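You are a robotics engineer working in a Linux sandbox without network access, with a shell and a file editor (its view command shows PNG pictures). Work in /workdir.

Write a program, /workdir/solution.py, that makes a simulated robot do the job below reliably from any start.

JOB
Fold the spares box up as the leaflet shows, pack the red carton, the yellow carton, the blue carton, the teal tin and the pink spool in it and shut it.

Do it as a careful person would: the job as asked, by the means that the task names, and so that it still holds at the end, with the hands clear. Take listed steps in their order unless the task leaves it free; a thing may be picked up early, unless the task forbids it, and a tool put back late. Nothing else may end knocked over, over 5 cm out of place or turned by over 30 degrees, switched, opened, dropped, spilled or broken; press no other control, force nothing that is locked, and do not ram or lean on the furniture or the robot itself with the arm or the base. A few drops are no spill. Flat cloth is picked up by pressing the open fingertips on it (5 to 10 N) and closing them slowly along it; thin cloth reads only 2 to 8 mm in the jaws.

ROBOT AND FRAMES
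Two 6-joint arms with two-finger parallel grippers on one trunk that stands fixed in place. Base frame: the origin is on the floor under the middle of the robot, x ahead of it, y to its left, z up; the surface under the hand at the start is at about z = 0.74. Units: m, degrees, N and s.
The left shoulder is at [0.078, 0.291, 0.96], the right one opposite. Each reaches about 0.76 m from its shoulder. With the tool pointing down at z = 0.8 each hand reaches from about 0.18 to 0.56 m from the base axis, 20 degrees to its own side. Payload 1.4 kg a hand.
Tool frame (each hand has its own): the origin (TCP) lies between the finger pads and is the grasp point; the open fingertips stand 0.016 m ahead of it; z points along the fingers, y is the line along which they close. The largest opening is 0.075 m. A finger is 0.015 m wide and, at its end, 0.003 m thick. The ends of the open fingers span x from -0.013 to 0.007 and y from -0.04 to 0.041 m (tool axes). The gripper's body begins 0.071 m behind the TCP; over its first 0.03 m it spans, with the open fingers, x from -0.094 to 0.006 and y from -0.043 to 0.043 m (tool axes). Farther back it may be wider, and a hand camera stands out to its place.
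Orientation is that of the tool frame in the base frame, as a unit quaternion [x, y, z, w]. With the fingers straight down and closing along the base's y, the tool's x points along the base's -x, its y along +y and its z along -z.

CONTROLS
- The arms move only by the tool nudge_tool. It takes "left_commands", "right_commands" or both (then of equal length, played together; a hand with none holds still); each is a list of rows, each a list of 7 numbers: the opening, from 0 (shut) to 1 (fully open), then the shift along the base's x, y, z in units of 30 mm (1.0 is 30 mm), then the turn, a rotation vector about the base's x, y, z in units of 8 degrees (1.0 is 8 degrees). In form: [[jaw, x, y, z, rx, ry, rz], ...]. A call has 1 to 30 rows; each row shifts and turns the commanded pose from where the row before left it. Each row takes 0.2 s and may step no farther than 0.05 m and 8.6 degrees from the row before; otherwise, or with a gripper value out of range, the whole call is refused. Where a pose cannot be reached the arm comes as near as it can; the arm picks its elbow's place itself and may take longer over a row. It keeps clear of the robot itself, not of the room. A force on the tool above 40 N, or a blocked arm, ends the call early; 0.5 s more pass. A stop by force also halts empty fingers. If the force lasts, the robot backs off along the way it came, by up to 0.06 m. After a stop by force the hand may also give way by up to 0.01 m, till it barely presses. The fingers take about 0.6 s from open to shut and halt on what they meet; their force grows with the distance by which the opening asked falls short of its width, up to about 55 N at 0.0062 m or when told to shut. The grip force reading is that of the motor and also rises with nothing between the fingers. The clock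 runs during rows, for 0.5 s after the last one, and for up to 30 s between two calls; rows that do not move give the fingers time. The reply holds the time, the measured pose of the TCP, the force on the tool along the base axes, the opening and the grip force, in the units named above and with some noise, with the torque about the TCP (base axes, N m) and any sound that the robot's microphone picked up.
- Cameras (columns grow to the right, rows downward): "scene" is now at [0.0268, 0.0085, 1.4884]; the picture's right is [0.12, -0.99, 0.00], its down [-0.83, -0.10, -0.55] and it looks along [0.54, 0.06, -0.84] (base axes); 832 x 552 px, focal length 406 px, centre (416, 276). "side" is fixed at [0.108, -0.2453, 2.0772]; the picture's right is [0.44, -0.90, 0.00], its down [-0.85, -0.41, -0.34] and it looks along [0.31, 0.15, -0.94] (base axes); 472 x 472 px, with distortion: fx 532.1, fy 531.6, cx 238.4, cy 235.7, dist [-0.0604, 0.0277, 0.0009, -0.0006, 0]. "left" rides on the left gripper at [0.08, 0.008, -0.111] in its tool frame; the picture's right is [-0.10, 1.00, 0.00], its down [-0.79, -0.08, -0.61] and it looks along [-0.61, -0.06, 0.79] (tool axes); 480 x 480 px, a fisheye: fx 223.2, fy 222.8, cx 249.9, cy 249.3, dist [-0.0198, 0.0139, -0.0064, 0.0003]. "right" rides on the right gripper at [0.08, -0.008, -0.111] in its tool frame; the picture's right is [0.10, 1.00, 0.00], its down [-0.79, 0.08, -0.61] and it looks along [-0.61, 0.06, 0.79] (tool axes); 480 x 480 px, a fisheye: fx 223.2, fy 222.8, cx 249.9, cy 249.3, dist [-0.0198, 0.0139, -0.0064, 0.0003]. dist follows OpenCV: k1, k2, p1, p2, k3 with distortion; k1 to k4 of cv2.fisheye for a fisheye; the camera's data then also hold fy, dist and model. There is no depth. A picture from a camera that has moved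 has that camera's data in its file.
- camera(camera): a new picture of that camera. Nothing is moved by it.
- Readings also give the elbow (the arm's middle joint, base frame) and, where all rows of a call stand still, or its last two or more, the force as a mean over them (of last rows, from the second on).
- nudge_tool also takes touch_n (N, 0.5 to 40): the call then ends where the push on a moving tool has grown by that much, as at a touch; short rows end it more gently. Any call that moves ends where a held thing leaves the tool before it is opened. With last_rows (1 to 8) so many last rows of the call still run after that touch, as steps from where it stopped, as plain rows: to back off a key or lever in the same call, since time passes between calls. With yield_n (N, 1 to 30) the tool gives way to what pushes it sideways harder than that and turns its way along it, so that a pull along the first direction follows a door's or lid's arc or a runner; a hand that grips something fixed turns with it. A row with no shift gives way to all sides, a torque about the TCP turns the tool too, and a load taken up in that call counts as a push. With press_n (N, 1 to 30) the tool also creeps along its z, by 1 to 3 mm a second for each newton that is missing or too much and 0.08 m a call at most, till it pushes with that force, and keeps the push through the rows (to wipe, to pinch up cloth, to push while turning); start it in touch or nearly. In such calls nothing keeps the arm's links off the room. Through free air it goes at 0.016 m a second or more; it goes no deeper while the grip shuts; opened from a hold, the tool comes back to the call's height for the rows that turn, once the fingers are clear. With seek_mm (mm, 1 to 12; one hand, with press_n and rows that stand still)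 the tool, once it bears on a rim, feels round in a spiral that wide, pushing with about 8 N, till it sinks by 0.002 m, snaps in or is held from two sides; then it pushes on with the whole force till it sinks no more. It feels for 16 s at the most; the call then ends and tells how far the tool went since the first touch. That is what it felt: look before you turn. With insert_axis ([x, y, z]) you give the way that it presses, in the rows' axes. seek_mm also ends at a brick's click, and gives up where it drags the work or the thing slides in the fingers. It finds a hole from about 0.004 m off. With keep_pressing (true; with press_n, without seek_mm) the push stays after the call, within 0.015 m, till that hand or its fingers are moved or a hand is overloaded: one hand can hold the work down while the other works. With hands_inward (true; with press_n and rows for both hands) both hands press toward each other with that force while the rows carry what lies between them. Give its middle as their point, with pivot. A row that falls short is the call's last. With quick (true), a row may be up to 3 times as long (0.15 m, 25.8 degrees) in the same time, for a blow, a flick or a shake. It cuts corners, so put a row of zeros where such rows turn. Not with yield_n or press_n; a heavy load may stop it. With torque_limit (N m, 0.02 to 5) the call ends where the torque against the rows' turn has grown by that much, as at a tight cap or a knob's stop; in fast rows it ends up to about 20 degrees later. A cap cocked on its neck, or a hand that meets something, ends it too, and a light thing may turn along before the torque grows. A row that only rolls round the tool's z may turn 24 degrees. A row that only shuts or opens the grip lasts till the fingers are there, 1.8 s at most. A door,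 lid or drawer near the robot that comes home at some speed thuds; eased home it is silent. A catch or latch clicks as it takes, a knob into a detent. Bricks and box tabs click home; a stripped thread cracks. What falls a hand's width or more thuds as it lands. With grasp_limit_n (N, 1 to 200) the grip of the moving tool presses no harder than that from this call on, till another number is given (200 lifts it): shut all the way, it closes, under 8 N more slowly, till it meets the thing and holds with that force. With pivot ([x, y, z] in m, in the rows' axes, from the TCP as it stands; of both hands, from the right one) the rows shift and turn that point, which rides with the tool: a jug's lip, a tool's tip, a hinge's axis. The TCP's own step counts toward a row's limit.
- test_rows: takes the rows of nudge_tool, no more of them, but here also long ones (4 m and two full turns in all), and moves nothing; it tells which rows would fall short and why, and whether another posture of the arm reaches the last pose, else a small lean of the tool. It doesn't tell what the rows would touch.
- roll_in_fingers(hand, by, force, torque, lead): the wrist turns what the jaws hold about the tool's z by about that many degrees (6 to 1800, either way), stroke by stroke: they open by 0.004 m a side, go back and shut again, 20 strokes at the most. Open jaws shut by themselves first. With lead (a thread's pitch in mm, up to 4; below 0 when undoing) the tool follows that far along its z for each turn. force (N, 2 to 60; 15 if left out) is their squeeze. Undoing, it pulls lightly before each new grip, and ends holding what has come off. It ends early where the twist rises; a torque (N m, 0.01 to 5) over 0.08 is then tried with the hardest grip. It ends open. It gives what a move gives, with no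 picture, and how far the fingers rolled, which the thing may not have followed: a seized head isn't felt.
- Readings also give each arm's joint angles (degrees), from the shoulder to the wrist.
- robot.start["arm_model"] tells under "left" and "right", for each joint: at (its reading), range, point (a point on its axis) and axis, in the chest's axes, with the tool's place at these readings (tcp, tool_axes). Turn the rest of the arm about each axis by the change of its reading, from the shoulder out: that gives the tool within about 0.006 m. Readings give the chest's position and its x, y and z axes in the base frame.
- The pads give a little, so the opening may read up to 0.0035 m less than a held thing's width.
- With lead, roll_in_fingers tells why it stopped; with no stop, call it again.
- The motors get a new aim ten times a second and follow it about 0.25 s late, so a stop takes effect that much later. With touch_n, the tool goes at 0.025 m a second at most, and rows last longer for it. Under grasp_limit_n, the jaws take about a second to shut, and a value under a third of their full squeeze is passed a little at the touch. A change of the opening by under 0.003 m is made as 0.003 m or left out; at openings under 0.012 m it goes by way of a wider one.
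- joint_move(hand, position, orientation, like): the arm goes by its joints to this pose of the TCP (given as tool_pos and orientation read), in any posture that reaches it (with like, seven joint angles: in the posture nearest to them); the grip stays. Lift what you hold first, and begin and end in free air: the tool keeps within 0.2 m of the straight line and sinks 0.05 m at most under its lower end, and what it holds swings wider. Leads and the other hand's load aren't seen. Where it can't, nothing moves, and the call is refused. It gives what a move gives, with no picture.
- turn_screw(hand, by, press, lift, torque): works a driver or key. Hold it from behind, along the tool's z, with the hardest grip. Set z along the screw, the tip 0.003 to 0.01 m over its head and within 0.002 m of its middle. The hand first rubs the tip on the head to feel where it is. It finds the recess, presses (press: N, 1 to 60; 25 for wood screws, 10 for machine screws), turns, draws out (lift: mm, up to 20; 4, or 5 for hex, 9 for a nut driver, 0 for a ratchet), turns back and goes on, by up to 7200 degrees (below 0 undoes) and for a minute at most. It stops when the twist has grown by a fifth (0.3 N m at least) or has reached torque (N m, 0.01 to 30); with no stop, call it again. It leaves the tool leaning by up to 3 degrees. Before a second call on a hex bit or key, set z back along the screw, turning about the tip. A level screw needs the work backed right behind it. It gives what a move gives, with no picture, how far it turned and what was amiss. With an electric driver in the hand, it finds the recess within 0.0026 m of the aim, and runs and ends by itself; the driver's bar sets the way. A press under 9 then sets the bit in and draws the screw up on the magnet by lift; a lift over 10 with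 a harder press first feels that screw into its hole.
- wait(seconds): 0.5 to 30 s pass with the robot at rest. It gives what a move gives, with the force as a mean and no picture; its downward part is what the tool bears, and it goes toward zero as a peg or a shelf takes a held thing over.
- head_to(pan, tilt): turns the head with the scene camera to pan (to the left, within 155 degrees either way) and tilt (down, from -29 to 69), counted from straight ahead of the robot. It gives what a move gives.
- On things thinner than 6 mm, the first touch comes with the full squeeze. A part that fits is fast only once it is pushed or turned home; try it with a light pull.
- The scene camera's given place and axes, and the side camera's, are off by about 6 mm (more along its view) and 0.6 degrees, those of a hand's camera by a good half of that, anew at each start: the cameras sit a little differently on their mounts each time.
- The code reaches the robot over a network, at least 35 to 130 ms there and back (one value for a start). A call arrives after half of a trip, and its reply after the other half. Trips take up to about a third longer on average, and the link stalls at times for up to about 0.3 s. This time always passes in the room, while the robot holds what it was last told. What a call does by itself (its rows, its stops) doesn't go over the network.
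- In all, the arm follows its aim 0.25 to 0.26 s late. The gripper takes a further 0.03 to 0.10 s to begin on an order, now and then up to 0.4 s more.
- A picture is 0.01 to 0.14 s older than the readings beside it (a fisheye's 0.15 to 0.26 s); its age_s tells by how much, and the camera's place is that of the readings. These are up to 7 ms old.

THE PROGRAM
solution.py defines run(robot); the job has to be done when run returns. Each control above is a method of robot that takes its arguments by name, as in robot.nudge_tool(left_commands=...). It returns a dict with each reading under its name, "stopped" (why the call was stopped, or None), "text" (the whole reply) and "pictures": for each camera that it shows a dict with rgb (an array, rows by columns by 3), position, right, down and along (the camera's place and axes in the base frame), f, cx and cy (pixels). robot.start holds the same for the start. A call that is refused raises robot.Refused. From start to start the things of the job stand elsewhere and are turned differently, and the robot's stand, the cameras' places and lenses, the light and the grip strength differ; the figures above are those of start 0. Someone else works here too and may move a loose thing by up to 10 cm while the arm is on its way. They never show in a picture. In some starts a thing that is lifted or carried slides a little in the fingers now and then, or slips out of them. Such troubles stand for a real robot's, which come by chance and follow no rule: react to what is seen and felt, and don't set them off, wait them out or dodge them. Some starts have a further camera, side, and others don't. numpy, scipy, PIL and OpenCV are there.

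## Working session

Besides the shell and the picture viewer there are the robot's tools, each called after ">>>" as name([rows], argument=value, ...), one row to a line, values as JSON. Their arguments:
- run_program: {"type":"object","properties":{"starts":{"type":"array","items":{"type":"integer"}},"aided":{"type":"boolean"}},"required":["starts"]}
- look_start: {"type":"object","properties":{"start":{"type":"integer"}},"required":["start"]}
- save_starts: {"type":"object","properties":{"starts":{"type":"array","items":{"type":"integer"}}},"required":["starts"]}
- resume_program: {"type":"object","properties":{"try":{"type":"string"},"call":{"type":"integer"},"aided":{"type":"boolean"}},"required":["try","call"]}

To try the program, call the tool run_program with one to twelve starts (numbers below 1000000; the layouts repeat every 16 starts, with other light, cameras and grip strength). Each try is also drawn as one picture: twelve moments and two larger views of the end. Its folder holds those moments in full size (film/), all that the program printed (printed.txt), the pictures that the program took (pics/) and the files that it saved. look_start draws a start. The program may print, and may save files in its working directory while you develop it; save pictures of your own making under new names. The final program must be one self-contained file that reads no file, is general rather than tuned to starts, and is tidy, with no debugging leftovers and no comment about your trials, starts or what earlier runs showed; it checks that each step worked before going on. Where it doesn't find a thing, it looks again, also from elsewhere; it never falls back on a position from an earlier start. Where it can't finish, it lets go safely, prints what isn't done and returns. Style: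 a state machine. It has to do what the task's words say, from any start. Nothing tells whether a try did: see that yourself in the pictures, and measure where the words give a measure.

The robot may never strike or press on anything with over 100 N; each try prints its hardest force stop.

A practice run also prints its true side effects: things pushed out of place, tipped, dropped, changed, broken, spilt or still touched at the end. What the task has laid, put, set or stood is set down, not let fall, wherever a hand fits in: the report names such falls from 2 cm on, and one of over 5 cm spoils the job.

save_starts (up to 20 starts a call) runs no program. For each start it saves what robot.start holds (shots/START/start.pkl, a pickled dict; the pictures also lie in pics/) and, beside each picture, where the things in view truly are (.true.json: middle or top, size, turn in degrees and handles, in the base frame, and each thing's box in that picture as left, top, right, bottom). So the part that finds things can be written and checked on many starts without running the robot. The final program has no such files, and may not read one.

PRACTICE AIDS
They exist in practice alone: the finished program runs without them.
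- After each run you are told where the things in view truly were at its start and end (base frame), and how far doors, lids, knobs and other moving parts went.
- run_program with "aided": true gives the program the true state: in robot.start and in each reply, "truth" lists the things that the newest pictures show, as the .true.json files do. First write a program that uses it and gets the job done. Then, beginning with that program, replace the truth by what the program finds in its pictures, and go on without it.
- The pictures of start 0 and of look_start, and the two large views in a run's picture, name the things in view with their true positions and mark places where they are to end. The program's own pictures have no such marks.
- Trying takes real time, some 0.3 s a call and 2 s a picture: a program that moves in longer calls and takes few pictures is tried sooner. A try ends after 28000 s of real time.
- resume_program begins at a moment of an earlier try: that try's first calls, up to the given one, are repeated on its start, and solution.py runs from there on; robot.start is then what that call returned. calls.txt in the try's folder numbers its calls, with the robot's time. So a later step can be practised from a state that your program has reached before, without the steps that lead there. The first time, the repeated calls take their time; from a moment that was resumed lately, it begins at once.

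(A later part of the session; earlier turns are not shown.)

```bash
cd /workdir && cat src/k_lid.py
```

```text
# ---------------------------------------------------------------- the lid

LID = 172.0
UPRIGHT, RAISED = {"back": 89, "lid": 28}, {"back": 33, "lid": 8}
SHUT = {"back": 88.5, "lid": 91, "flap": 88}
# how a loose lid may spring back, and how a lid may stand while it is held down
AJAR = [dict(zip(SHUT, angles)) for angles in ((53, 50, 74), (53, 50, 45), (68, 57, 74), (84, 64, 45))]
HELD = [{**SHUT, "lid": lid, "flap": flap}
        for lid, flap in ((45, 72), (54, 74), (63, 74), (72, 74), (74, 48), (79, 70), (84, 92), (85, 48), (92, 88))]
WINGS = ("far wing", "near wing")
# grips on a wing: the peak that it allows, which way round the hand is, its skew, and its place on the flat blank
WING_GRIPS = ((168, 1, 25, 126, -270), (129, 1, 0, 126, -270), (125, -1, 10, 134, -277))


def lid_closer(lean, slope, back, lid, lever, opening=0):
    """One finger on the lid's outside, a lever from its crease; opened, the other one comes down behind the back wall.

    A lid that lies flatter than the fingers rides on them with its end.
    """
    frame = panel_frames({"back": back, "lid": lid})["lid"] @ pose(position=PANELS["lid"].hinge * Y)
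    axes, anchor = upright(0, (-lean, -slope)), jaw(1, opening + 5.4 * (back + lid < 140))
    if back + lid < 58:
        ramp = turn(X * (slope - 9))
        return Goal(apply(frame, -LID * Y) - 22 * ramp[:, 2], axes, opening, anchor, 1.2 * ramp[:, 1])
    return Goal(apply(frame, -lever * Y), axes, opening, anchor, 200 / max(lever, 50) * (frame[:3, 2] + 0.2 * frame[:3, 1]))


def lid_holder(lean, slope, lid, press=3.5):
    return lid_closer(lean, slope, 90, lid, 48 / sin(lid), 56).but(force=(0, 2.5, -press))


def tucker(lean, slope, lid, out):
    """One finger on the end of the nearly shut lid and the other one on its flap, so far out from the crease."""
    axes, width = upright(0, (-lean, slope)), 32
    v, z = -91.5 + LID * sin(lid), 52.6 + LID * cos(lid)
    place = (0, v + out, z + (out - width * axes[1, 1]) * cos(lid) / sin(lid) + width * axes[2, 1])
    return Goal(place, axes, width, jaw(1, width), (0, (out - 13) / 5.5, -1.5))


def stages(stops, step):
    """Crease angles on the way through some stops, no more than a step apart."""
    way = stops[:1]
    for stop in stops[1:]:
        start, end = way[-1], {**way[-1], **stop}
        count = int(max(abs(end[name] - start[name]) for name in start) / step) + 1
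        way += [{name: start[name] + (end[name] - start[name]) * k / count for name in start} for k in range(1, count + 1)]
    return way


class Lid(Tray):
    """Raises the lid, folds its wings and its flap, and shuts it."""

    def raise_lid(self):
        """One hand tips the tray until the other can scoop up the lid's end, take hold of it and swing it upright.

        The lid is kept under a slight pull: pushed along, it would buckle at its own crease.
        """
        slope, rise = self.elevation(), max(42 - self.elevation(), 0)
        caught = {"back": self.angles["back"] + 0.65 * rise, "lid": self.angles["lid"] + 0.35 * rise}
        tipped, run_up = about((0, 93, 0), -X * 0.28 * rise), 60 * vec(0, -cos(slope), sin(slope))
        low, high = (apply(panel_frames(angles)["lid"], -353 * Y) for angles in (self.angles, caught))

        def swing(skew, step=12, short=0):
            grip = face_grip((0, -317 - short, CARD / 2), Y * cos(skew) + X * sin(skew), 1).but(force=(0, -1.5, 1.3))
            up, down = ([grip.moved(panel_frames(angles)["lid"]) for angles in stages(stops, step)]
                        for stops in ([caught, {"back": 70, "lid": 16}, UPRIGHT], [UPRIGHT, RAISED]))
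            scoop = up[0].but(opening=66, anchor=jaw(-1, np.interp(rise, (0, 15), (30, 66))))
            return scoop.slack(apply(tipped, low) - high), scoop, up, [goal.slack() for goal in down[1:]]

        def make(flip, along, lean, skew):
            under, _, up, down = swing(skew, 35)
            return {"left": [self.wall_grip("near side", flip, along, lean)], "right": [under.but(run_up), under, *up, down[-1].back(55)]}
        *hold, skew = self.arrange(make, [(42, 8), (15, 15), (18, 12)], SIGNS, ["back"])
        self.take_wall("left", self.wall_grip("near side", *hold))
        hold, (under, scoop, up, _) = self.here("left"), swing(skew)
        self.fly("right", under.but(run_up))
        self.expect(RAISED, {"back": 0, "lid": 25})
        self.go("left", hold.moved(tipped), rest=2)
        self.go("right", under, speed=60)
        self.go_both(hold.but(force=-8 * Z), scoop, speed=60)
        self.go("right", up[0].but(opening=14, anchor=jaw(-1, 14)))
        self.box = slid(self.box, 0, self.off("left", hold)[1], 0)
        *_, up, down = swing(skew, short=-self.off("right", up[0]) @ panel_frames(caught)["lid"][:3, 1])
        self.close_on_card("right", up[0])
        self.go("right", *up, speed=60, rest=2)
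        self.go("right", *down, speed=100)
        self.leave_card("right", 55)
        self.leave_wall("left")
        self.review("right")

    def bend(self, name, manner, kinds, values):
        """Takes a part of the lid by its faces and folds it over, while the other hand holds the tray.

        manner(kind, skew) gives the grip on the flat blank and the stops on the way to the peak and back. The
        values are the skew, and by how much the lid is lifted as the stroke begins and at its peak.
        """
        def stroke(kind, skew, first, last, step=14):
            def at(angles):
                lift = np.interp(angles[name], (self.angles[name], stops[-2][name]), (first * flat, last))
                return grip.moved(panel_frames({**angles, "back": min(85, angles["back"] + lift)})[name])
            (grip, stops), flat = manner(kind, skew), np.interp(self.angles[name], (15, 35), (1, 0))
            way = stages([self.angles, *stops[:-1]], step)
            entry = at(self.angles).but(place=apply(panel_frames(self.angles)[name], grip.place), opening=44)
            return entry, list(map(at, way)), list(map(at, stages([way[-1], stops[-1]], step)[1:])), way[-1][name]

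        def make(wall, flip, kind, along, lean, *values):
            entry, there, back, peak = stroke(kind, *values, 24)
            return {"left": [self.wall_grip(wall, flip, along, lean)], "toll": 3 * (peak < 130),
                    "right": [entry, entry.back(38), *there, *back, back[-1].back(36).but(opening=24)]}
        wall, flip, kind, along, lean, *values = self.arrange(
            make, [(20, 25), (8, 20), *values], product(("near side", "front"), (1, -1), kinds), ["back"], 10 if self.packed else 5)
        self.take_wall("left", self.wall_grip(wall, flip, along, lean))
        self.go("left", self.here("left").but(force=-3 * Z))
        self.fly("right", stroke(kind, *values)[0].back(38))
        self.confirm("right", "back", "lid")
        entry, there, back, peak = stroke(kind, *values)
        self.go("right", entry.back(38), entry, there[0].but(opening=20), speed=70)
        self.expect({name: set_after(peak - 10), "back": self.angles["back"], "lid": self.angles["lid"]}, {name: 0})
        self.close_on_card("right", there[0])
        for way in (there, back[-2::-1] + there[-1:])[:1 + (peak > 160)]:  # a second full stroke deepens the set
            self.go("right", *way, speed=80, rest=2)
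            self.go("right", *back, speed=80)
        self.end_fold("right")
        self.leave_wall("left")
        self.review("right")

    def fold_wing(self, name):
        """Only a skewed grip takes a wing all the way; a straighter one, which needs less room, may begin the fold."""
        def manner(kind, turned):
            out, (peak, flip, skew, u, v) = PANELS[name].outward, WING_GRIPS[kind]
            grip = face_grip(vec(0, v, CARD / 2) + out * u, Y * cos(skew + turned) - out * sin(skew + turned), flip * out[0])
            return grip, [{name: peak}, {name: set_after(peak - 10) + 10}]
        self.bend(name, manner, range(1 if self.angles[name] > 35 else 3), [(0, 5), (3, 10), (15, 18)])

    def fold_flap(self, peak):
        def manner(flip, skew):
            return (face_grip((0, -334, CARD / 2), Y * cos(skew) + X * sin(skew), flip),
                    [dict(zip(("back", "lid", "flap"), stop)) for stop in ((16, 15, 100), (10, 12, peak), (20, 15, 86))])
        self.bend("flap", manner, (1, -1), [(15, 25), (0, 7), (0, 5)])

    def shut_lid(self):
        """One hand swings the lid down till the wings are in and backs the box; the other tucks the flap in."""
        def make(lean, slope, holder_lean, *tuck):
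            grip, waiting = self.wall_grip("front", -1, 0, holder_lean).but(Z * 8), tucker(*tuck, 74, 15).slack((0, 55, 20))
            return {"left": [grip, grip, waiting, tucker(*tuck, 64, 15).slack(Z * 30), tucker(*tuck, 81, -4)],
                    "right": [lid_closer(lean, slope, 20, 15, 150).but(-Y * 40), lid_closer(lean, slope, 90, 15, 125),
                              lid_closer(lean, slope, 90, 40, 85, 70), lid_holder(lean, slope, 65), lid_holder(lean, slope, 91, 6)]}
        values = self.arrange(make, [(5, 6), (32, 4), (20, 10), (15, 6), (35, 4)], moving=["back"])
        (grip, _, waiting, *_), closer, tuck = make(*values)["left"], values[:2], values[3:]
        self.expect({**SHUT, **{name: self.angles[name] for name in WINGS}}, *AJAR)
        self.swing_lid(closer, grip, waiting)
        for _ in range(3):
            ease = self.hold_ajar(closer)
            if (self.is_tucked() or self.tuck_flap(closer, ease, tuck, waiting)) and self.press_lid(closer, waiting):
                break
        else:
            raise Trouble("the flap doesn't go into the box")
        self.angles.update(SHUT)
        self.review("left")

    def elevation(self):
        return self.angles["back"] + self.angles["lid"]

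    def is_tucked(self):
        return self.elevation() > 166 and self.elevation() + self.angles["flap"] > 257

    def swing_lid(self, closer, grip, waiting):
        """Raises the back wall before the lid comes down; a lid that has been down before is pushed near its crease.

        The left hand first holds the front wall down, and then stands before it so that the box can't slide.
        """
        back, lid = self.angles["back"], self.angles["lid"]
        fresh = back < 40
        up = [lid_closer(*closer, angle, lid + 6, np.interp(angle, (75, 90), (150, 125)) if fresh else 22)
              for angle in np.linspace(back - 10, 90, 7)]
        stops = [(30, 105, 40), (40, 85, 70), (52, 65, OPEN)] if fresh else [(60, 36, 40)] * int(back < 74)
        down = [lid_closer(*closer, 90, *stop) for stop in (*stops, (64, 52, OPEN))]
        backstop = [waiting.but(place=(0, v, 25), opening=0) for v in (115, 96)]
        if fresh:
            self.take_wall("left", grip)
        else:
            self.travel("left", waiting)
            self.go("left", *backstop, speed=70)
        if stops:
            self.fly("right", up[0].slack(-Y * 40))
            self.go("right", up[0].slack())
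            self.go("right", *up[1:], speed=80, rest=1)
        else:
            self.travel("right", down[0])
        if fresh:
            if self.off("right", up[-1])[2] > 10:
                raise Trouble("the back wall doesn't come up")
            self.leave_wall("left")
            self.go("left", waiting, *backstop, speed=70)
        for goal in down:
            self.go("right", goal, speed=60, rest=1)
            if self.off("right", goal)[1] < -14:
                raise Trouble("the wings don't go into the box")
        self.go("left", backstop[0], waiting, speed=80)

    def see_lid(self, likeliest):
        self.look([self.view("left")], sorted(HELD, key=lambda guess: abs(guess["lid"] - likeliest)), slack=8, held=True)
        if self.likeness < 0.65:
            raise Trouble("the lid doesn't look as it should")

    def hold_ajar(self, closer):
        """Holds the lid with its wings in the box and its flap well over the front wall; returns by how much the hold was eased."""
        ease = 0
        for _ in range(3):
            self.go("right", lid_holder(*closer, 63 - ease), rest=1)
            self.see_lid(63)
            lid = self.elevation() - 90
            if lid < 50:
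                raise Trouble("the wings don't go into the box")
            if self.is_tucked() or 56 < lid < 70 and self.angles["flap"] > 56:
                return ease
            ease += np.clip(lid - 65, -8, 10)
        raise Trouble("the flap doesn't stand as it should")

    def tuck_flap(self, closer, ease, tuck, waiting):
        """Folds the flap in and lowers the lid, unless the flap fails to give; tells whether the flap is inside."""
        first = self.elevation() - 87.5
        start = tucker(*tuck, first, 15).slack()
        self.go("left", start.but((0, 45, 30)), speed=80)
        shift = self.settle("left", start.but(Z * 25))
        self.go("left", start.but(shift), rest=1)
        for lid, out in ((first, 4), (first, -3), (72, -4), (75, -5), (78, -5), (81, -4)):
            push, hold = tucker(*tuck, lid, out), lid_holder(*closer, lid - 4 - ease)
            self.go_both(push.but(shift), hold, speed=30)
            miss = self.off("left", push) - Y * min(self.off("right", hold)[1], 0)
            if np.linalg.norm(excess(miss[1:])) > 13:
                break
            shift = np.clip(shift - 0.6 * miss, -15, 15)
        else:
            self.go("right", lid_holder(*closer, 84), speed=30, rest=1)
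        self.go("left", tucker(*tuck, lid, 30).slack(Z * 25), waiting, speed=50, rest=1)
        self.see_lid(lid + 3)
        return self.is_tucked()

    def press_lid(self, closer, waiting):
        """Presses the lid home at both ends; tells whether it went down as far as it should."""
        press = waiting.but(place=(0, 68, 49), force=-3 * Z)
        self.go("left", press.slack(Z * 60), speed=80)
        self.go_both(press, lid_holder(*closer, 91, 6), speed=30, rest=2)
        home = np.linalg.norm(self.off("left", press) * (0, 0.25, 1)) < 5.5
        if home:
            self.go("right", lid_holder(*closer, 91).slack(), lid_holder(*closer, 91).slack(Z * 70, opening=62))
        self.go("left", press.slack(self.off("left", press) + Z * 30), waiting.but(opening=OPEN), speed=60, rest=3)
        return home
```

```bash
cd /workdir && cat src/m_machine.py src/g_watch.py
```

```text
# ---------------------------------------------------------------- the state machine

class State(Enum):
    """The states, the job's own in their order, each with its purpose and how many turns it may take."""
    SURVEY = "finding the flat box", 4
    CALIBRATE = "calibrating the arms", 7
    SIDES = "raising the sides", 18
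    EARS = "folding the ears in", 22
    FRONT_WALL = "raising the front wall", 12
    ROLL_OVER = "rolling the inner wall over", 9
    TABS = "locking the tabs", 9
    LID = "raising the lid", 7
    WINGS = "folding the wings", 18
    FLAP = "folding the flap", 12
    PACK = "packing the spares", 30
    SHUT = "shutting the lid", 10
    RECOVER = "getting the hands clear", 4
    DONE = "done", 0
    GIVEN_UP = "given up", 0

    def __init__(self, purpose, turns):
        self.purpose, self.turns = purpose, turns


class Job(Packer):
    """Each state checks whether its part is done and then hands on; else it makes one attempt and comes round again."""

    def __init__(self, robot):
        super().__init__(robot)
        self.stage, self.calibrated, self.turns, self.attempts = State.SURVEY, set(), Counter(), Counter()

    def run(self):
        handlers = {
            State.SURVEY: self.survey, State.CALIBRATE: self.calibrate_arms, State.SIDES: self.sides, State.EARS: self.ears,
            State.FRONT_WALL: self.front_wall, State.ROLL_OVER: self.inner_wall, State.TABS: self.tabs, State.LID: self.lid,
            State.WINGS: self.wings, State.FLAP: self.flap, State.PACK: self.pack, State.SHUT: self.shut, State.RECOVER: self.recover}
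        state = self.stage
        while state in handlers:
            self.turns[state] += 1
            if state not in (State.RECOVER, self.stage):
                self.rig.shortfalls = 0
            if state is not State.RECOVER:
                self.stage, self.turns[State.RECOVER] = state, 0
            try:
                state = handlers[state]() if self.turns[state] <= state.turns else State.GIVEN_UP
            except (Trouble, ValueError) as trouble:
                print(f"Trouble while {state.purpose}: {trouble}")
                state = State.RECOVER
        if state is State.DONE:
            print("The box is folded, packed and shut.")
        else:
            self.give_up()

    def survey(self):
        self.rig.move({hand: [goal] for hand, goal in PARKED.items()}, 150, free=True)
        self.find_flat_box()
        self.find_spares()
        return State.CALIBRATE

    def calibrate_arms(self):
        hand = next((hand for hand in HANDS if hand not in self.calibrated), None)
        if hand is None:
            return State.SIDES
        self.attempts[hand] += 1
        before, agreed = self.box, self.calibrate(hand, self.attempts[hand])
        self.look()
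        if agreed and self.moved_by(before) < 5:
            self.calibrated.add(hand)
        else:
            self.arms[hand].errors *= 0
        return State.CALIBRATE

    def sides(self):
        order = ("near side", "far side") if self.box[0, 3] > 405 else ("far side", "near side")
        name = next((name for name in order if self.angles[name] < 85), None)
        if name is None:
            return State.EARS
        if self.angles[name] > 15 or self.start_side(name):
            self.sweep_side(name)
        return State.SIDES

    def splayed(self, names, least):
        """A part that stands out too far; the more folds of it have fallen just short, the less is asked."""
        return next((name for name in names if self.angles[name] < least - np.clip(4 * self.attempts[name] - 4, 0, 8)), None)

    def ears(self):
        name = self.splayed(EARS, 81)
        if name is None:
            return State.FRONT_WALL
        self.fold_ear(name)
        self.attempts[name] += 68 < self.angles[name] < 81
        return State.EARS

    def front_wall(self):
        if self.angles["front"] > 28:
            return State.ROLL_OVER
        if self.front_slope() > 10 or self.start_front():
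            self.lift_front()
        return State.FRONT_WALL

    def inner_wall(self):
        if self.is_rolled():
            return State.TABS
        self.roll_over()
        return State.ROLL_OVER

    def is_rolled(self):
        return self.angles["front"] > 78 and self.angles["top"] + self.angles["inner"] > 150

    def tabs(self):
        if self.is_rolled():
            self.press_tabs()
        if not self.is_rolled():
            return State.ROLL_OVER
        if self.rig.clicks >= 2:
            self.angles.update(TRAY)
            self.rigid = tuple(TRAY)
            return State.LID
        self.seat_tabs()
        return State.TABS

    def lid(self):
        if self.angles["back"] > 22 and self.elevation() > 28:
            return State.WINGS
        self.raise_lid()
        return State.LID

    def wings(self):
        name = self.splayed(WINGS, 83)
        if name is None:
            return State.FLAP
        try:
            self.fold_wing(name)
        except Cramped:
            if self.packed:
                raise
            return State.PACK  # with the spares out of the way there is more room
        self.attempts[name] += 72 < self.angles[name] < 83
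        return State.WINGS

    def flap(self):
        if self.angles["flap"] > 65:
            return State.PACK
        self.fold_flap(141 + 5 * np.clip(self.attempts["flap"] - 1, 0, 3))
        self.attempts["flap"] += self.angles["flap"] > 50
        return State.FLAP

    def pack(self):
        self.find_spares()
        for name in SPARES:
            if name not in self.spares:
                self.search_spare(name)
            if name in self.packed and not self.is_inside(name):
                self.packed.remove(name)
            if name not in self.packed:
                self.pack_spare(name)
                return State.PACK
        return State.SHUT if self.angles["flap"] > 65 else State.WINGS

    def shut(self):
        if self.is_tucked() and self.angles["back"] > 81 and self.elevation() > 173 and self.likeness > 0.8:
            self.find_spares()
            if not any(seen.match > 0.5 for seen in self.spares.values()):
                return State.DONE
            self.guesses = AJAR
            raise Trouble("spares are still to be seen")
        if not self.is_tucked() and (self.splayed(WINGS, 83) or self.angles["flap"] < 60):
            return State.WINGS
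        self.shut_lid()
        return State.SHUT

    def recover(self):
        if self.box is not None:
            self.let_go()
            if len(self.calibrated) == len(HANDS):
                self.look_out(0, 170)
            self.review(*(hand for hand in HANDS if not self.is_parked(hand)), slack=12)
        return self.stage

    def let_go(self):
        """Frees both hands as far as it can be done."""
        if self.rig.carrying:
            with suppress(Trouble):
                self.put_back()
        with suppress(Trouble):
            self.go_both(self.eased("left"), self.eased("right"), speed=60)
        for hand in sorted(HANDS[::-1], key=lambda hand: self.headroom(hand) < -10):
            for move in (self.withdraw, self.park):
                with suppress(Trouble):
                    if not self.is_parked(hand):
                        move(hand)

    def give_up(self):
        if self.box is not None:
            self.let_go()
        states, first = list(State), State.WINGS if self.stage is State.PACK and self.angles["flap"] <= 65 else self.stage
        print("Not done:", ", ".join(state.purpose for state in states[states.index(first):states.index(State.RECOVER)]))


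def run(robot):
    Job(robot).run()
# ---------------------------------------------------------------- keeping track of the box

PARKED = {"left": Goal((290, 450, 930), stance(30, 15), OPEN), "right": Goal((230, -570, 950), stance(-55, 20), OPEN)}
STOPS = {"front": 90.5, "back": 90.5}  # the sides let these walls go no farther


def family(names):
    """Some panels with all that hang on them."""
    result = set(names)
    for name, panel in PANELS.items():
        if panel.parent in result:
            result.add(name)
    return result


def merit(fit):
    return fit.merit


def slid(box, u, v, yaw):
    return box @ pose(turn(Z * yaw), (u, v, 0))


def slide(start, end, count):
    """Evenly spaced poses of the box on its way over the table, the last of them the end."""
    motion = inverse(start) @ end
    return np.array([slid(start, *motion[:2, 3] * share, bearing(motion[:3, 0]) * share) for share in np.arange(1, count + 1) / count])


class Watch:
    """What is known of the box and the spares, and the looks that keep it true."""

    def __init__(self, robot):
        self.rig = Rig(robot)
        self.arms = self.rig.arms
        self.box = self.table = None
        self.angles = dict.fromkeys(NAMES[1:], 0.0)
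        self.rigid = ()  # the creases that can no longer move
        self.spares = {}
        self.head_error = np.eye(4)
        self.likeness = 0  # the share of the box's edges that the last look found where they belong

    def view(self, camera):
        picture = self.rig.picture(camera)
        if camera in HANDS:
            return picture, self.arms[camera].camera
        place = picture.pose @ self.head_error
        for arm in self.arms.values():
            picture.hide(apply(inverse(place), arm.balls(arm.joints[None], [arm.width], arm.errors)[0]), RADII)
        return picture, place

    def find_flat_box(self):
        """Finds the flat blank, and from its known size the error in the scene camera's pose."""
        for x, y in ((430, -150), (350, -350), (450, 150), (600, -150)):
            self.rig.face((x, y, TABLE_Z))
            picture = self.rig.picture("scene")
            box = find_blank(picture)
            fit = Fit([picture], lambda x: ([inverse(slid(box, *x[:3])) @ picture.pose @ pose(turn(x[3:6]), x[6:])], {}),
                      [8, 8, 1.5, 0.4, 0.4, 0.4, 3, 3, 6], passes=((30, 1.0), (12, 0.4), (5, 0), (4, 0)))
            if fit.share > 0.7 and fit.matched > 70:
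                self.box, self.head_error = slid(box, *fit.x[:3]), pose(turn(fit.x[3:6]), fit.x[6:])
                self.table = Table(picture, picture.pose @ self.head_error, self.box)
                return
        raise Trouble("the flat box is nowhere to be seen")

    def find_spares(self):
        view = self.view("scene")
        sightings = {name: find_spare(name, *view, apply(self.box, (0, 130, 0)), 420) for name in SPARES}
        self.spares = {name: sighting for name, sighting in sightings.items() if sighting}

    def fit(self, views, box, angles, slack, loose, **more):
        """Fits the box's place (within about slack) and the loose angles (within about their values) to some views."""
        def model(x):
            drift = x[-9:] if slack else np.zeros(9)
            cameras = [about(apply(camera, 140 * Z), drift[3:6], drift[6:]) @ camera if picture.fisheye else camera
                       for picture, camera in views]
            return ([inverse(slid(box, *drift[:3])) @ camera for camera in cameras],
                    {**angles, **{name: min(angles[name] + change, STOPS.get(name, 180)) for name, change in zip(loose, x)}})
        spread = list(loose.values()) + [slack, slack, slack / 3.5, 0.4, 0.4, 1, 1, 1, 1] * bool(slack)
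        fit = Fit([picture for picture, _ in views], model, spread, **more)
        fit.box = slid(box, *fit.x[-9:-6]) if slack else box
        return fit

    def look(self, hand_views=(), guesses=({},), slack=5, held=False):
        """Measures the box's place and the creases named in the guesses, of which the first is the likeliest.

        A box that is held can't have gone far, and the arms may hide it.
        """
        views = [self.view("scene"), *hand_views]
        angles, doubted = {**self.angles, **guesses[0]}, dict.fromkeys(guesses[0], 5)
        loose = {**{name: 2 for name, angle in angles.items() if abs(angle) > 3 and name not in self.rigid}, **doubted}
        fit = self.fit(views, self.box, angles, slack, loose)
        if fit.share < 0.8:
            fit = max(fit, *(self.fit(views, self.box, {**angles, **guess}, 1.5 * slack, loose) for guess in guesses), key=merit)
        if fit.share < 0.72 and not held:
            wide = max((self.fit(views[:1], slid(self.box, *offset), angles, 25, {})
                        for offset in product((0, -60, 60), (0, -60, 60), (0, -18, 18))), key=merit)
            wide = self.fit(views, wide.box, angles, 4, loose)
            fit = wide if wide.merit > fit.merit + 5 else fit
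        if len(guesses) > 1:
            views = [(picture, fit.box @ camera) for (picture, _), camera in zip(views, fit.cameras)]
            rivals = [self.fit(views, fit.box, {**fit.angles, **guess}, max(slack - 5, 0), doubted, passes=((20, 1.0), (4, 0)))
                      for guess in guesses]
            best = max(rivals, key=lambda each: each.merit + (each is rivals[0]))
            fit = self.fit(views, best.box, best.angles, 2, loose, passes=((8, 0.4), (4, 0)))
        self.likeness = fit.share
        if fit.share > 0.6 and fit.matched > 25:
            self.box = fit.box
            self.angles.update({name: fit.angles[name] for name in doubted})
        elif not held:
            raise Trouble("the box doesn't look as it should")
```

```bash
cd /workdir && cat src/f_rig.py src/i_moves.py
```

```text
# ---------------------------------------------------------------- the robot

HANDS = ("left", "right")
FULL_GRIP = 200


class Trouble(Exception):
    """A step went wrong."""


class Cramped(Trouble):
    """There is no room for a step."""


class Shortfall(Trouble):
    """The robot has kept an arm from meeting its body or the other arm."""


def other(hand):
    return HANDS[hand == "left"]


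def stance(yaw=0.0, pitch=0.0, roll=0.0):
    """Tool axes: straight down with the camera behind, turned by roll, tips swung ahead by pitch, all turned by yaw."""
    return turn(Z * yaw) @ turn(-Y * pitch) @ turn(Z * roll) @ np.diag([-1.0, 1.0, -1.0])


def upright(yaw, lean):
    """Tool axes: straight down and turned by yaw, then the body leant toward u and v by so many degrees."""
    return turn(np.cross(Z, (*lean[:2], 0))) @ stance(yaw)


def jaw(sign, width):
    """The end of one finger's inner face in the tool frame."""
    return TIP + Y * sign * width / 2


class Rig:
    """Moves the hands to true poses and takes pictures."""

    def __init__(self, robot):
        self.robot = robot
        self.arms = {hand: Arm(hand, robot.start) for hand in HANDS}
        self.head = 1000 * np.asarray(robot.start["pictures"]["scene"]["position"])
        self.clicks = self.shortfalls = 0
        self.carrying = False

    def call(self, control, **arguments):
        try:
            reply = getattr(self.robot, control)(**arguments)
        except self.robot.Refused as refusal:
            raise Trouble(f"refused: {refusal}") from None
        if "left_tool_pos" in reply:
            for arm in self.arms.values():
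                arm.read(reply)
        self.clicks += sum(line.count("click") for line in reply.get("text", "").splitlines() if line.startswith("heard"))
        return reply

    def picture(self, camera):
        picture = Picture(self.call("camera", camera=camera)["pictures"][camera])
        if camera in HANDS:
            arm = self.arms[camera]
            arm.joints = arm.solve(picture.pose @ inverse(arm.nominal_mount))
        return picture

    def face(self, place):
        """Turns the head toward a place."""
        sight = np.asarray(place) - self.head
        tilt = atan(-sight[2], np.hypot(*sight[:2]))
        self.call("head_to", pan=float(bearing(sight)), tilt=float(min(tilt, 68)))

    def move(self, paths, speed=120.0, rest=0, free=False, **options):
        """Takes each hand through its goals, at a speed in mm/s: in straight lines or, in free air, by its joints."""
        arms = {hand: self.arms[hand] for hand in paths}
        tracks = {hand: [(arm.aim - arm.lead, arm.goal)] for hand, arm in arms.items()}
        for ends in zip(*paths.values()):
            legs, count = {}, 1
            for (hand, arm), end in zip(arms.items(), ends):
                (aim, start), end_aim = tracks[hand][-1], arm.posture(end)
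                if room(end_aim) < -3:
                    raise Trouble(f"the {hand} hand can't reach its place")
                way = max(np.linalg.norm(apply(arm.chain(end_aim)[0] - arm.chain(aim)[0], TIP)),
                          abs(end.opening - start.opening) / 2, (np.abs(end_aim - aim) * (6, 6, 6, 3.5, 3.5, 3.5)).max(),
                          4.5 * np.linalg.norm(rotvec(end.axes @ start.axes.T)))
                legs[hand], count = (aim, start, end_aim, end), max(count, int(np.ceil(way / (0.2 * speed))))
            for hand, (aim, start, end_aim, end) in legs.items():
                for share in np.arange(1, count + 1) / count:
                    goal = start.toward(end, share)
                    tracks[hand].append((aim + (end_aim - aim) * share if free else arms[hand].posture(goal), goal))
        self.play({hand: self.ahead(arms[hand], track + track[-1:] * rest) for hand, track in tracks.items()}, options)
        for arm in arms.values() if free else ():
            drift = arm.joints + arm.lead - arm.aim
            arm.aim = arm.aim + drift - 0.7 * np.clip(drift, -0.6, 0.6)

    @staticmethod
    def ahead(arm, track):
        """A track with each joint's aim ahead by as much as friction holds it back."""
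        result = [(arm.aim, arm.goal)]
        for (before, _), (joints, goal) in zip(track, track[1:]):
            arm.lead = np.clip(arm.lead + joints - before, -LAG, LAG)
            result.append((np.clip(joints + arm.lead, *LIMITS), goal))
        return result

    def rows(self, hand, track):
        poses = self.arms[hand].chain(np.array([joints for joints, _ in track]))[0]
        return np.array([[np.clip(goal.opening / OPEN, 0, 1), *(b[:3, 3] - a[:3, 3]) / 30, *rotvec(b @ inverse(a)) / 8]
                         for a, b, (_, goal) in zip(poses, poses[1:], track[1:])])

    def play(self, tracks, options):
        """Sends tracks of joint aims as rows, and takes them up again after a harmless stop."""
        stops = 0
        while len(next(iter(tracks.values()))) > 1:
            rows = {hand: self.rows(hand, track[:31]) for hand, track in tracks.items()}
            steps = np.vstack(list(rows.values()))
            if np.linalg.norm(steps[:, 1:4], axis=1).max() > 1.6 or np.linalg.norm(steps[:, 4:], axis=1).max() > 1.06:
                tracks = {hand: track[:1] + [step for a, b in zip(track, track[1:]) for step in (((a[0] + b[0]) / 2, b[1]), b)]
                          for hand, track in tracks.items()}
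                continue
            reply = self.call("nudge_tool", **{f"{hand}_commands": rows[hand].tolist() for hand in rows}, **options)
            stop, done = reply["stopped"], len(steps) // len(rows)
            done = min(done, int(re.search(r"row (\d+)|$", stop or reply["text"].partition("out of reach")[2])[1] or done))
            resting = {hand: (arm.aim, arm.goal) for hand, arm in self.arms.items() if hand not in tracks}
            for hand, arm in self.arms.items():
                if hand in tracks:
                    arm.aim, arm.goal = tracks[hand][done]
                if stop or f"{hand} hand out of reach" in reply["text"] and np.linalg.norm(arm.goal.force) < 2:
                    arm.aim_here(arm.goal.opening)
            if "out of reach" in reply["text"]:
                self.shortfalls += 1
                raise Shortfall("a hand fell short of its way")
            if stop:
                stops += 1
                if stops > 3 or not self.is_harmless(stop, resting):
                    raise Trouble(stop)
                self.press_again(resting)
            tracks = {hand: [(self.arms[hand].aim, self.arms[hand].goal)] + track[done + (not stop):] for hand, track in tracks.items()}

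    def is_harmless(self, stop, resting):
        """Whether a stop only tells that a card's edge has left the fingers, or of a jolt to a hand that holds the card down."""
        if "left the tool" in stop:
            return not self.carrying
        return any(f"({hand} hand)" in stop and goal.force[2] < -10 for hand, (_, goal) in resting.items())

    def press_again(self, resting):
        """Gives a resting hand back the push that a stop has taken from it."""
        for hand, (aim, goal) in resting.items():
            if goal.force.any():
                self.play({hand: [(joints, goal) for joints in np.linspace(self.arms[hand].aim, aim, 9)]}, {})


# ---------------------------------------------------------------- moves that many steps share

SIGNS = ((1,), (-1,))
WORK_SPOT = vec(410, -160)  # where both hands reach the box best


def face_grip(point, heading, flip, opening=0):
    """A grip on a flat panel's two faces, with the fingers pointing along heading."""
    return Goal(point, np.array([np.cross(flip * Z, heading), flip * Z, heading]).T, opening)


def presser(u, v, yaw, lean, force):
    """Open fingers that press the card on the table."""
    return Goal((u, v, CARD), upright(yaw, -lean * vec(cos(yaw), sin(yaw))), 60, force=force)


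class Hands(Planner):
    """Moves of the hands, with goals in the box frame."""

    def __init__(self, robot):
        super().__init__(robot)
        self.guesses = [{}]

    def here(self, hand):
        return self.arms[hand].goal.moved(inverse(self.box))

    def off(self, hand, goal):
        """How far a hand is read to be from a goal."""
        return apply(inverse(self.box), self.arms[hand].at(goal.anchor)) - goal.place

    def go(self, hand, *goals, speed=40, rest=0, **options):
        self.rig.move({hand: [goal.moved(self.box) for goal in goals]}, speed, rest, **options)

    def go_both(self, left, right, speed, rest=0):
        self.rig.move({"left": [left.moved(self.box)], "right": [right.moved(self.box)]}, speed, rest)

    def fly(self, hand, goal):
        self.rig.move({hand: self.route(hand, goal.moved(self.box))}, 160, rest=1, free=True, grasp_limit_n=FULL_GRIP)

    def rise(self, hand):
        start = self.here(hand).slack()
        clear = self.above(hand, start)
        if clear.place[2] > start.place[2]:
            with suppress(Shortfall):
                self.go(hand, start, clear, speed=90)

    def headroom(self, hand):
        return self.leeway(hand, self.above(hand, self.here(hand)))

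    def travel(self, hand, goal):
        """Takes a hand to just over a goal, and returns that place."""
        self.rise(hand)
        self.fly(hand, self.above(hand, goal))
        return self.here(hand)

    def eased(self, hand):
        """The goal that keeps a hand where it is, without any push."""
        arm = self.arms[hand]
        return Goal(arm.at(), arm.tool[:3, :3], arm.goal.opening).moved(inverse(self.box))

    def withdraw(self, hand):
        """Opens a hand and draws it back along its fingers."""
        arm, eased = self.arms[hand], self.eased(hand)
        opened = eased.but(opening=min(arm.width + 14, OPEN))
        way = [goal for goal in map(opened.back, (12, 24, 36)) if room(arm.posture(goal.moved(self.box))) > 2]
        self.go(hand, eased, opened, rest=2)
        if way and self.leeway(hand, opened) < 0:
            self.go(hand, *way)

    def is_parked(self, hand):
        return np.linalg.norm(self.arms[hand].at() - PARKED[hand].place) < 50

    def park(self, *hands):
        for hand in sorted(hands, key=self.headroom, reverse=True):
            if not self.is_parked(hand):
                self.rise(hand)
                self.fly(hand, PARKED[hand].moved(inverse(self.box)))

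    def look_out(self, u, v):
        """Takes the left hand to where its camera has a view from over a place."""
        def make(yaw, lean, *place):
            return {"left": [Goal(place, stance(yaw, lean), OPEN)]}
        goal, = make(*self.choose(make, [(-45, 40), (20, 15), (u, 30), (v, 30), (130, 10)]).values)["left"]
        self.travel("left", goal)

    def confirm(self, hand, *names):
        """A last look from near by before a hand closes in."""
        before, held = self.box, not self.is_parked(other(hand))
        self.look([self.view(hand)], [{name: self.angles[name] for name in names}], 2.5 if held else 5, held)
        if self.moved_by(before) > 20:
            raise Trouble("the box has been moved")

    def moved_by(self, before):
        return np.linalg.norm(apply(self.box - before, RIMS[0]), axis=1).max()

    def expect(self, outcome, *mishaps):
        """Notes how some creases may stand after the next move: as meant, anywhere short of that, or as after a mishap."""
        count = 2 + int(max(abs(angle - self.angles[name]) for name, angle in outcome.items()) / 22)
        self.guesses = [{name: angle + share * (self.angles[name] - angle) for name, angle in outcome.items()}
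                        for share in np.linspace(0, 1, count)] + [{**outcome, **mishap} for mishap in mishaps]

    def review(self, *hands, slack=5):
        """Takes both hands away and sees what a move has done; a hand that is named has a look on its way."""
        views = []
        for hand in hands:
            self.rise(hand)
            if self.headroom(other(hand)) > -10:
                with suppress(Cramped, Shortfall):
                    self.park(other(hand))
            views.append(self.view(hand))
        self.park(*HANDS)
        self.look(views, self.guesses, slack)
        self.guesses = [{}]

    def settle(self, hand, goal):
        """Brings a hand in free air right to a goal; returns the shift that this took."""
        shift = np.zeros(3)
        for _ in range(3):
            self.go(hand, goal.but(shift), speed=70, rest=1)
            miss = self.off(hand, goal)
            if np.linalg.norm(miss) < 1.5:
                break
            shift -= 0.8 * miss
        return shift

    def trace(self, hand, goals):
        """Leads a hand through goals, each time making up for what it missed the last one by; returns that shift."""
        shift = np.zeros(3)
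        for goal in goals:
            self.go(hand, goal.but(shift), speed=35)
            shift = np.clip(shift - 0.6 * self.off(hand, goal), -20, 20)
        return shift

    def sink(self, hand, goal):
        """Takes a hand down to a goal, pushing the harder the more it is held back."""
        depth = 0
        for _ in range(3):
            self.go(hand, goal.but(-Z * depth), speed=35, rest=1)
            if self.off(hand, goal)[2] < 3:
                break
            depth = min(depth + 1.5 * self.off(hand, goal)[2], 20)

    def feel_table(self, hand, goal):
        """Lowers a hand on to a goal on the table; returns how high it then reads."""
        for depth in (3, 7, 11):
            self.go(hand, goal.slack(-Z * depth), speed=30, rest=1)
            if self.off(hand, goal)[2] + depth > 2.8:
                break
        return self.off(hand, goal)[2]

    def hold_down(self, hand, goal):
        self.travel(hand, goal)
        self.confirm(hand)
        self.go(hand, goal.slack(Z * 8), speed=80)
        self.go(hand, goal.slack(-Z * 1.5), goal, speed=30)

    def wall_grip(self, wall, flip, along, lean):
        panel = PANELS[wall]
        point = panel.hinge + 20 * panel.outward + along * np.abs(panel.axis) + Z * 3.5 * (wall == "front")
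        grip = face_grip(point, -panel.outward, flip, 40)
        return grip.but(axes=grip.axes @ turn(-Y * lean)).moved(panel_frames({wall: 90})[wall])

    def take_wall(self, hand, grip):
        over = self.travel(hand, grip)
        self.confirm(hand)
        self.go(hand, over, grip, speed=60)
        self.close_on_card(hand, grip)

    def close_on_card(self, hand, grip):
        self.go(hand, grip.but(opening=0), rest=4, grasp_limit_n=40)
        if self.arms[hand].width > 12:
            self.go(hand, grip.but(opening=0), rest=4)
        if not self.holds_card(hand):
            raise Trouble(f"the {hand} hand hasn't closed on the card")

    def holds_card(self, hand):
        return 0.8 < self.arms[hand].width < 12

    def end_fold(self, hand):
        """Card that is still in the jaws after a fold has come along, which leaves only the likeliest outcomes."""
        if self.holds_card(hand):
            self.guesses = self.guesses[:2]
        self.leave_card(hand)

    def leave_card(self, hand, distance=36):
        opened = self.here(hand).slack(opening=24)
        self.go(hand, opened, rest=2, grasp_limit_n=FULL_GRIP)
        self.go(hand, opened.back(distance), speed=50, rest=1)

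    def leave_wall(self, hand):
        self.go(hand, self.here(hand).slack(opening=36), rest=2, grasp_limit_n=FULL_GRIP)
        self.rise(hand)

    def walls(self):
        """The walls by which the box can be held."""
        return [wall for wall in ("near side", "far side", "front") if self.angles[wall] > 78]

    def carry(self, target):
        """Slides and turns the box by one of its walls."""
        hand, *values = self.choose(
            lambda hand, *values: {hand: [self.wall_grip(*values)]}, [(0, 32), (8, 15)],
            product(HANDS, self.walls(), (1, -1)), also_at=[target]).values
        self.take_wall(hand, self.wall_grip(*values))
        grip = self.here(hand).but(force=-Z)
        try:
            self.rig.move({hand: [grip.moved(box) for box in slide(self.box, target, 4)]}, 60, rest=1)
        finally:
            moved = self.arms[hand].tool @ inverse(grip.tool)
            self.box = pose(turn(Z * bearing(moved[:3, 0])), (*moved[:2, 3], TABLE_Z))
        self.leave_wall(hand)
        return hand

    def drag(self, target):
        """Slides the flat blank under pressing fingers."""
        shift = apply(inverse(self.box), target[:3, 3])
        press = presser(*self.choose(lambda *values: {"right": [presser(*values, -14 * Z)]},
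                                     [(0, 25), (-30, 25), (0, 60), (0, 15)], also_at=[target]).values, -14 * Z)
        self.hold_down("right", press)
        self.go("right", press.but(1.15 * shift, force=press.force + 5.6 * unit(shift)), speed=60, rest=2)
        self.box = target
        return "right"

    def arrange(self, make, values, options=((),), moving=(), tolerance=10):
        """Plans a step, and first moves the box if the hands can then do it better. Returns the plan's values."""
        options = list(options)
        plan = self.choose(make, values, options, moving)
        for gain in (3, 6, 12):
            if plan.cost < gain:
                break
            (x, y), yaw = (self.box[:2, 3] + WORK_SPOT) / 2, bearing(self.box[:3, 0])
            better = self.choose(make, values, options, moving, [(x, 80), (y, 80), (yaw / 2, 30) if self.walls() else (yaw, 0.01)])
            if better.cost > 0.85 * plan.cost - gain or better.fault > tolerance:
                break
            self.review(self.carry(better.box) if self.walls() else self.drag(better.box), slack=14)
            if self.packed:
                self.find_spares()
            plan = self.choose(make, values, options, moving, hint=better)
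        if plan.fault > tolerance:
            raise Cramped("the hands find no room for the next step")
        return plan.values

    def viewpoints(self, hand, count, seed):
        """Well spread poses from which a hand's camera sees the flat blank."""
        arm, random, found = self.arms[hand], np.random.default_rng(seed), []
        for _ in range(1500):
            v = random.uniform(-40, 190) if hand == "left" else random.uniform(-300, 110)
            place = apply(self.box, (random.uniform(-90, 80), v, random.uniform(55, 110)))
            yaw = bearing(place - arm.base) + random.uniform(-50, 50)
            goal = Goal(place, stance(yaw, random.uniform(0, 42), random.uniform(-75, 75)), OPEN)
            if self.leeway(hand, goal.moved(inverse(self.box))) > 20:
                found.append((arm.posture(goal), goal.moved(inverse(self.box))))
            if len(found) == 60:
                break
        chosen = found[:1]
        while len(chosen) < min(count, len(found)):
            chosen.append(max(found, key=lambda a: min(np.linalg.norm((a[0] - b[0]) * [2, 1, 1, 1, 2, 0.7]) for b in chosen)))
        return [goal for _, goal in sorted(chosen, key=lambda a: a[0][5])]

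    def calibrate(self, hand, seed):
        """Finds an arm's errors from its camera's views of the flat blank; tells whether the views agree."""
        arm, views, pictures = self.arms[hand], [], []
        for goal in self.viewpoints(hand, 12, seed):
            if self.leeway(hand, goal) < 0:
                continue
            self.rig.move({hand: self.route(hand, goal.moved(self.box))}, 160, rest=2, free=True)
            pictures.append(self.rig.picture(hand))
            camera, tip = inverse(self.box) @ arm.camera, apply(inverse(self.box), arm.at())
            fit = Fit(pictures[-1:], lambda x: ([about(tip, x[:3], x[3:]) @ camera], {}), [3, 3, 3, 12, 12, 8],
                      passes=((55, 1.0), (25, 0.4), (6, 0), (4, 0)))
            if fit.share > 0.53 and fit.matched > 35:
                views.append((arm.joints, self.box @ fit.cameras[0]))
                if len(views) == 2:
                    arm.calibrate(views, find_fingers(pictures, arm.nominal_mount))
        misfit = arm.calibrate(views, find_fingers(pictures, arm.nominal_mount)) if views else np.inf
        self.park(hand)
        return len(views) >= 8 and misfit < 2.5
```

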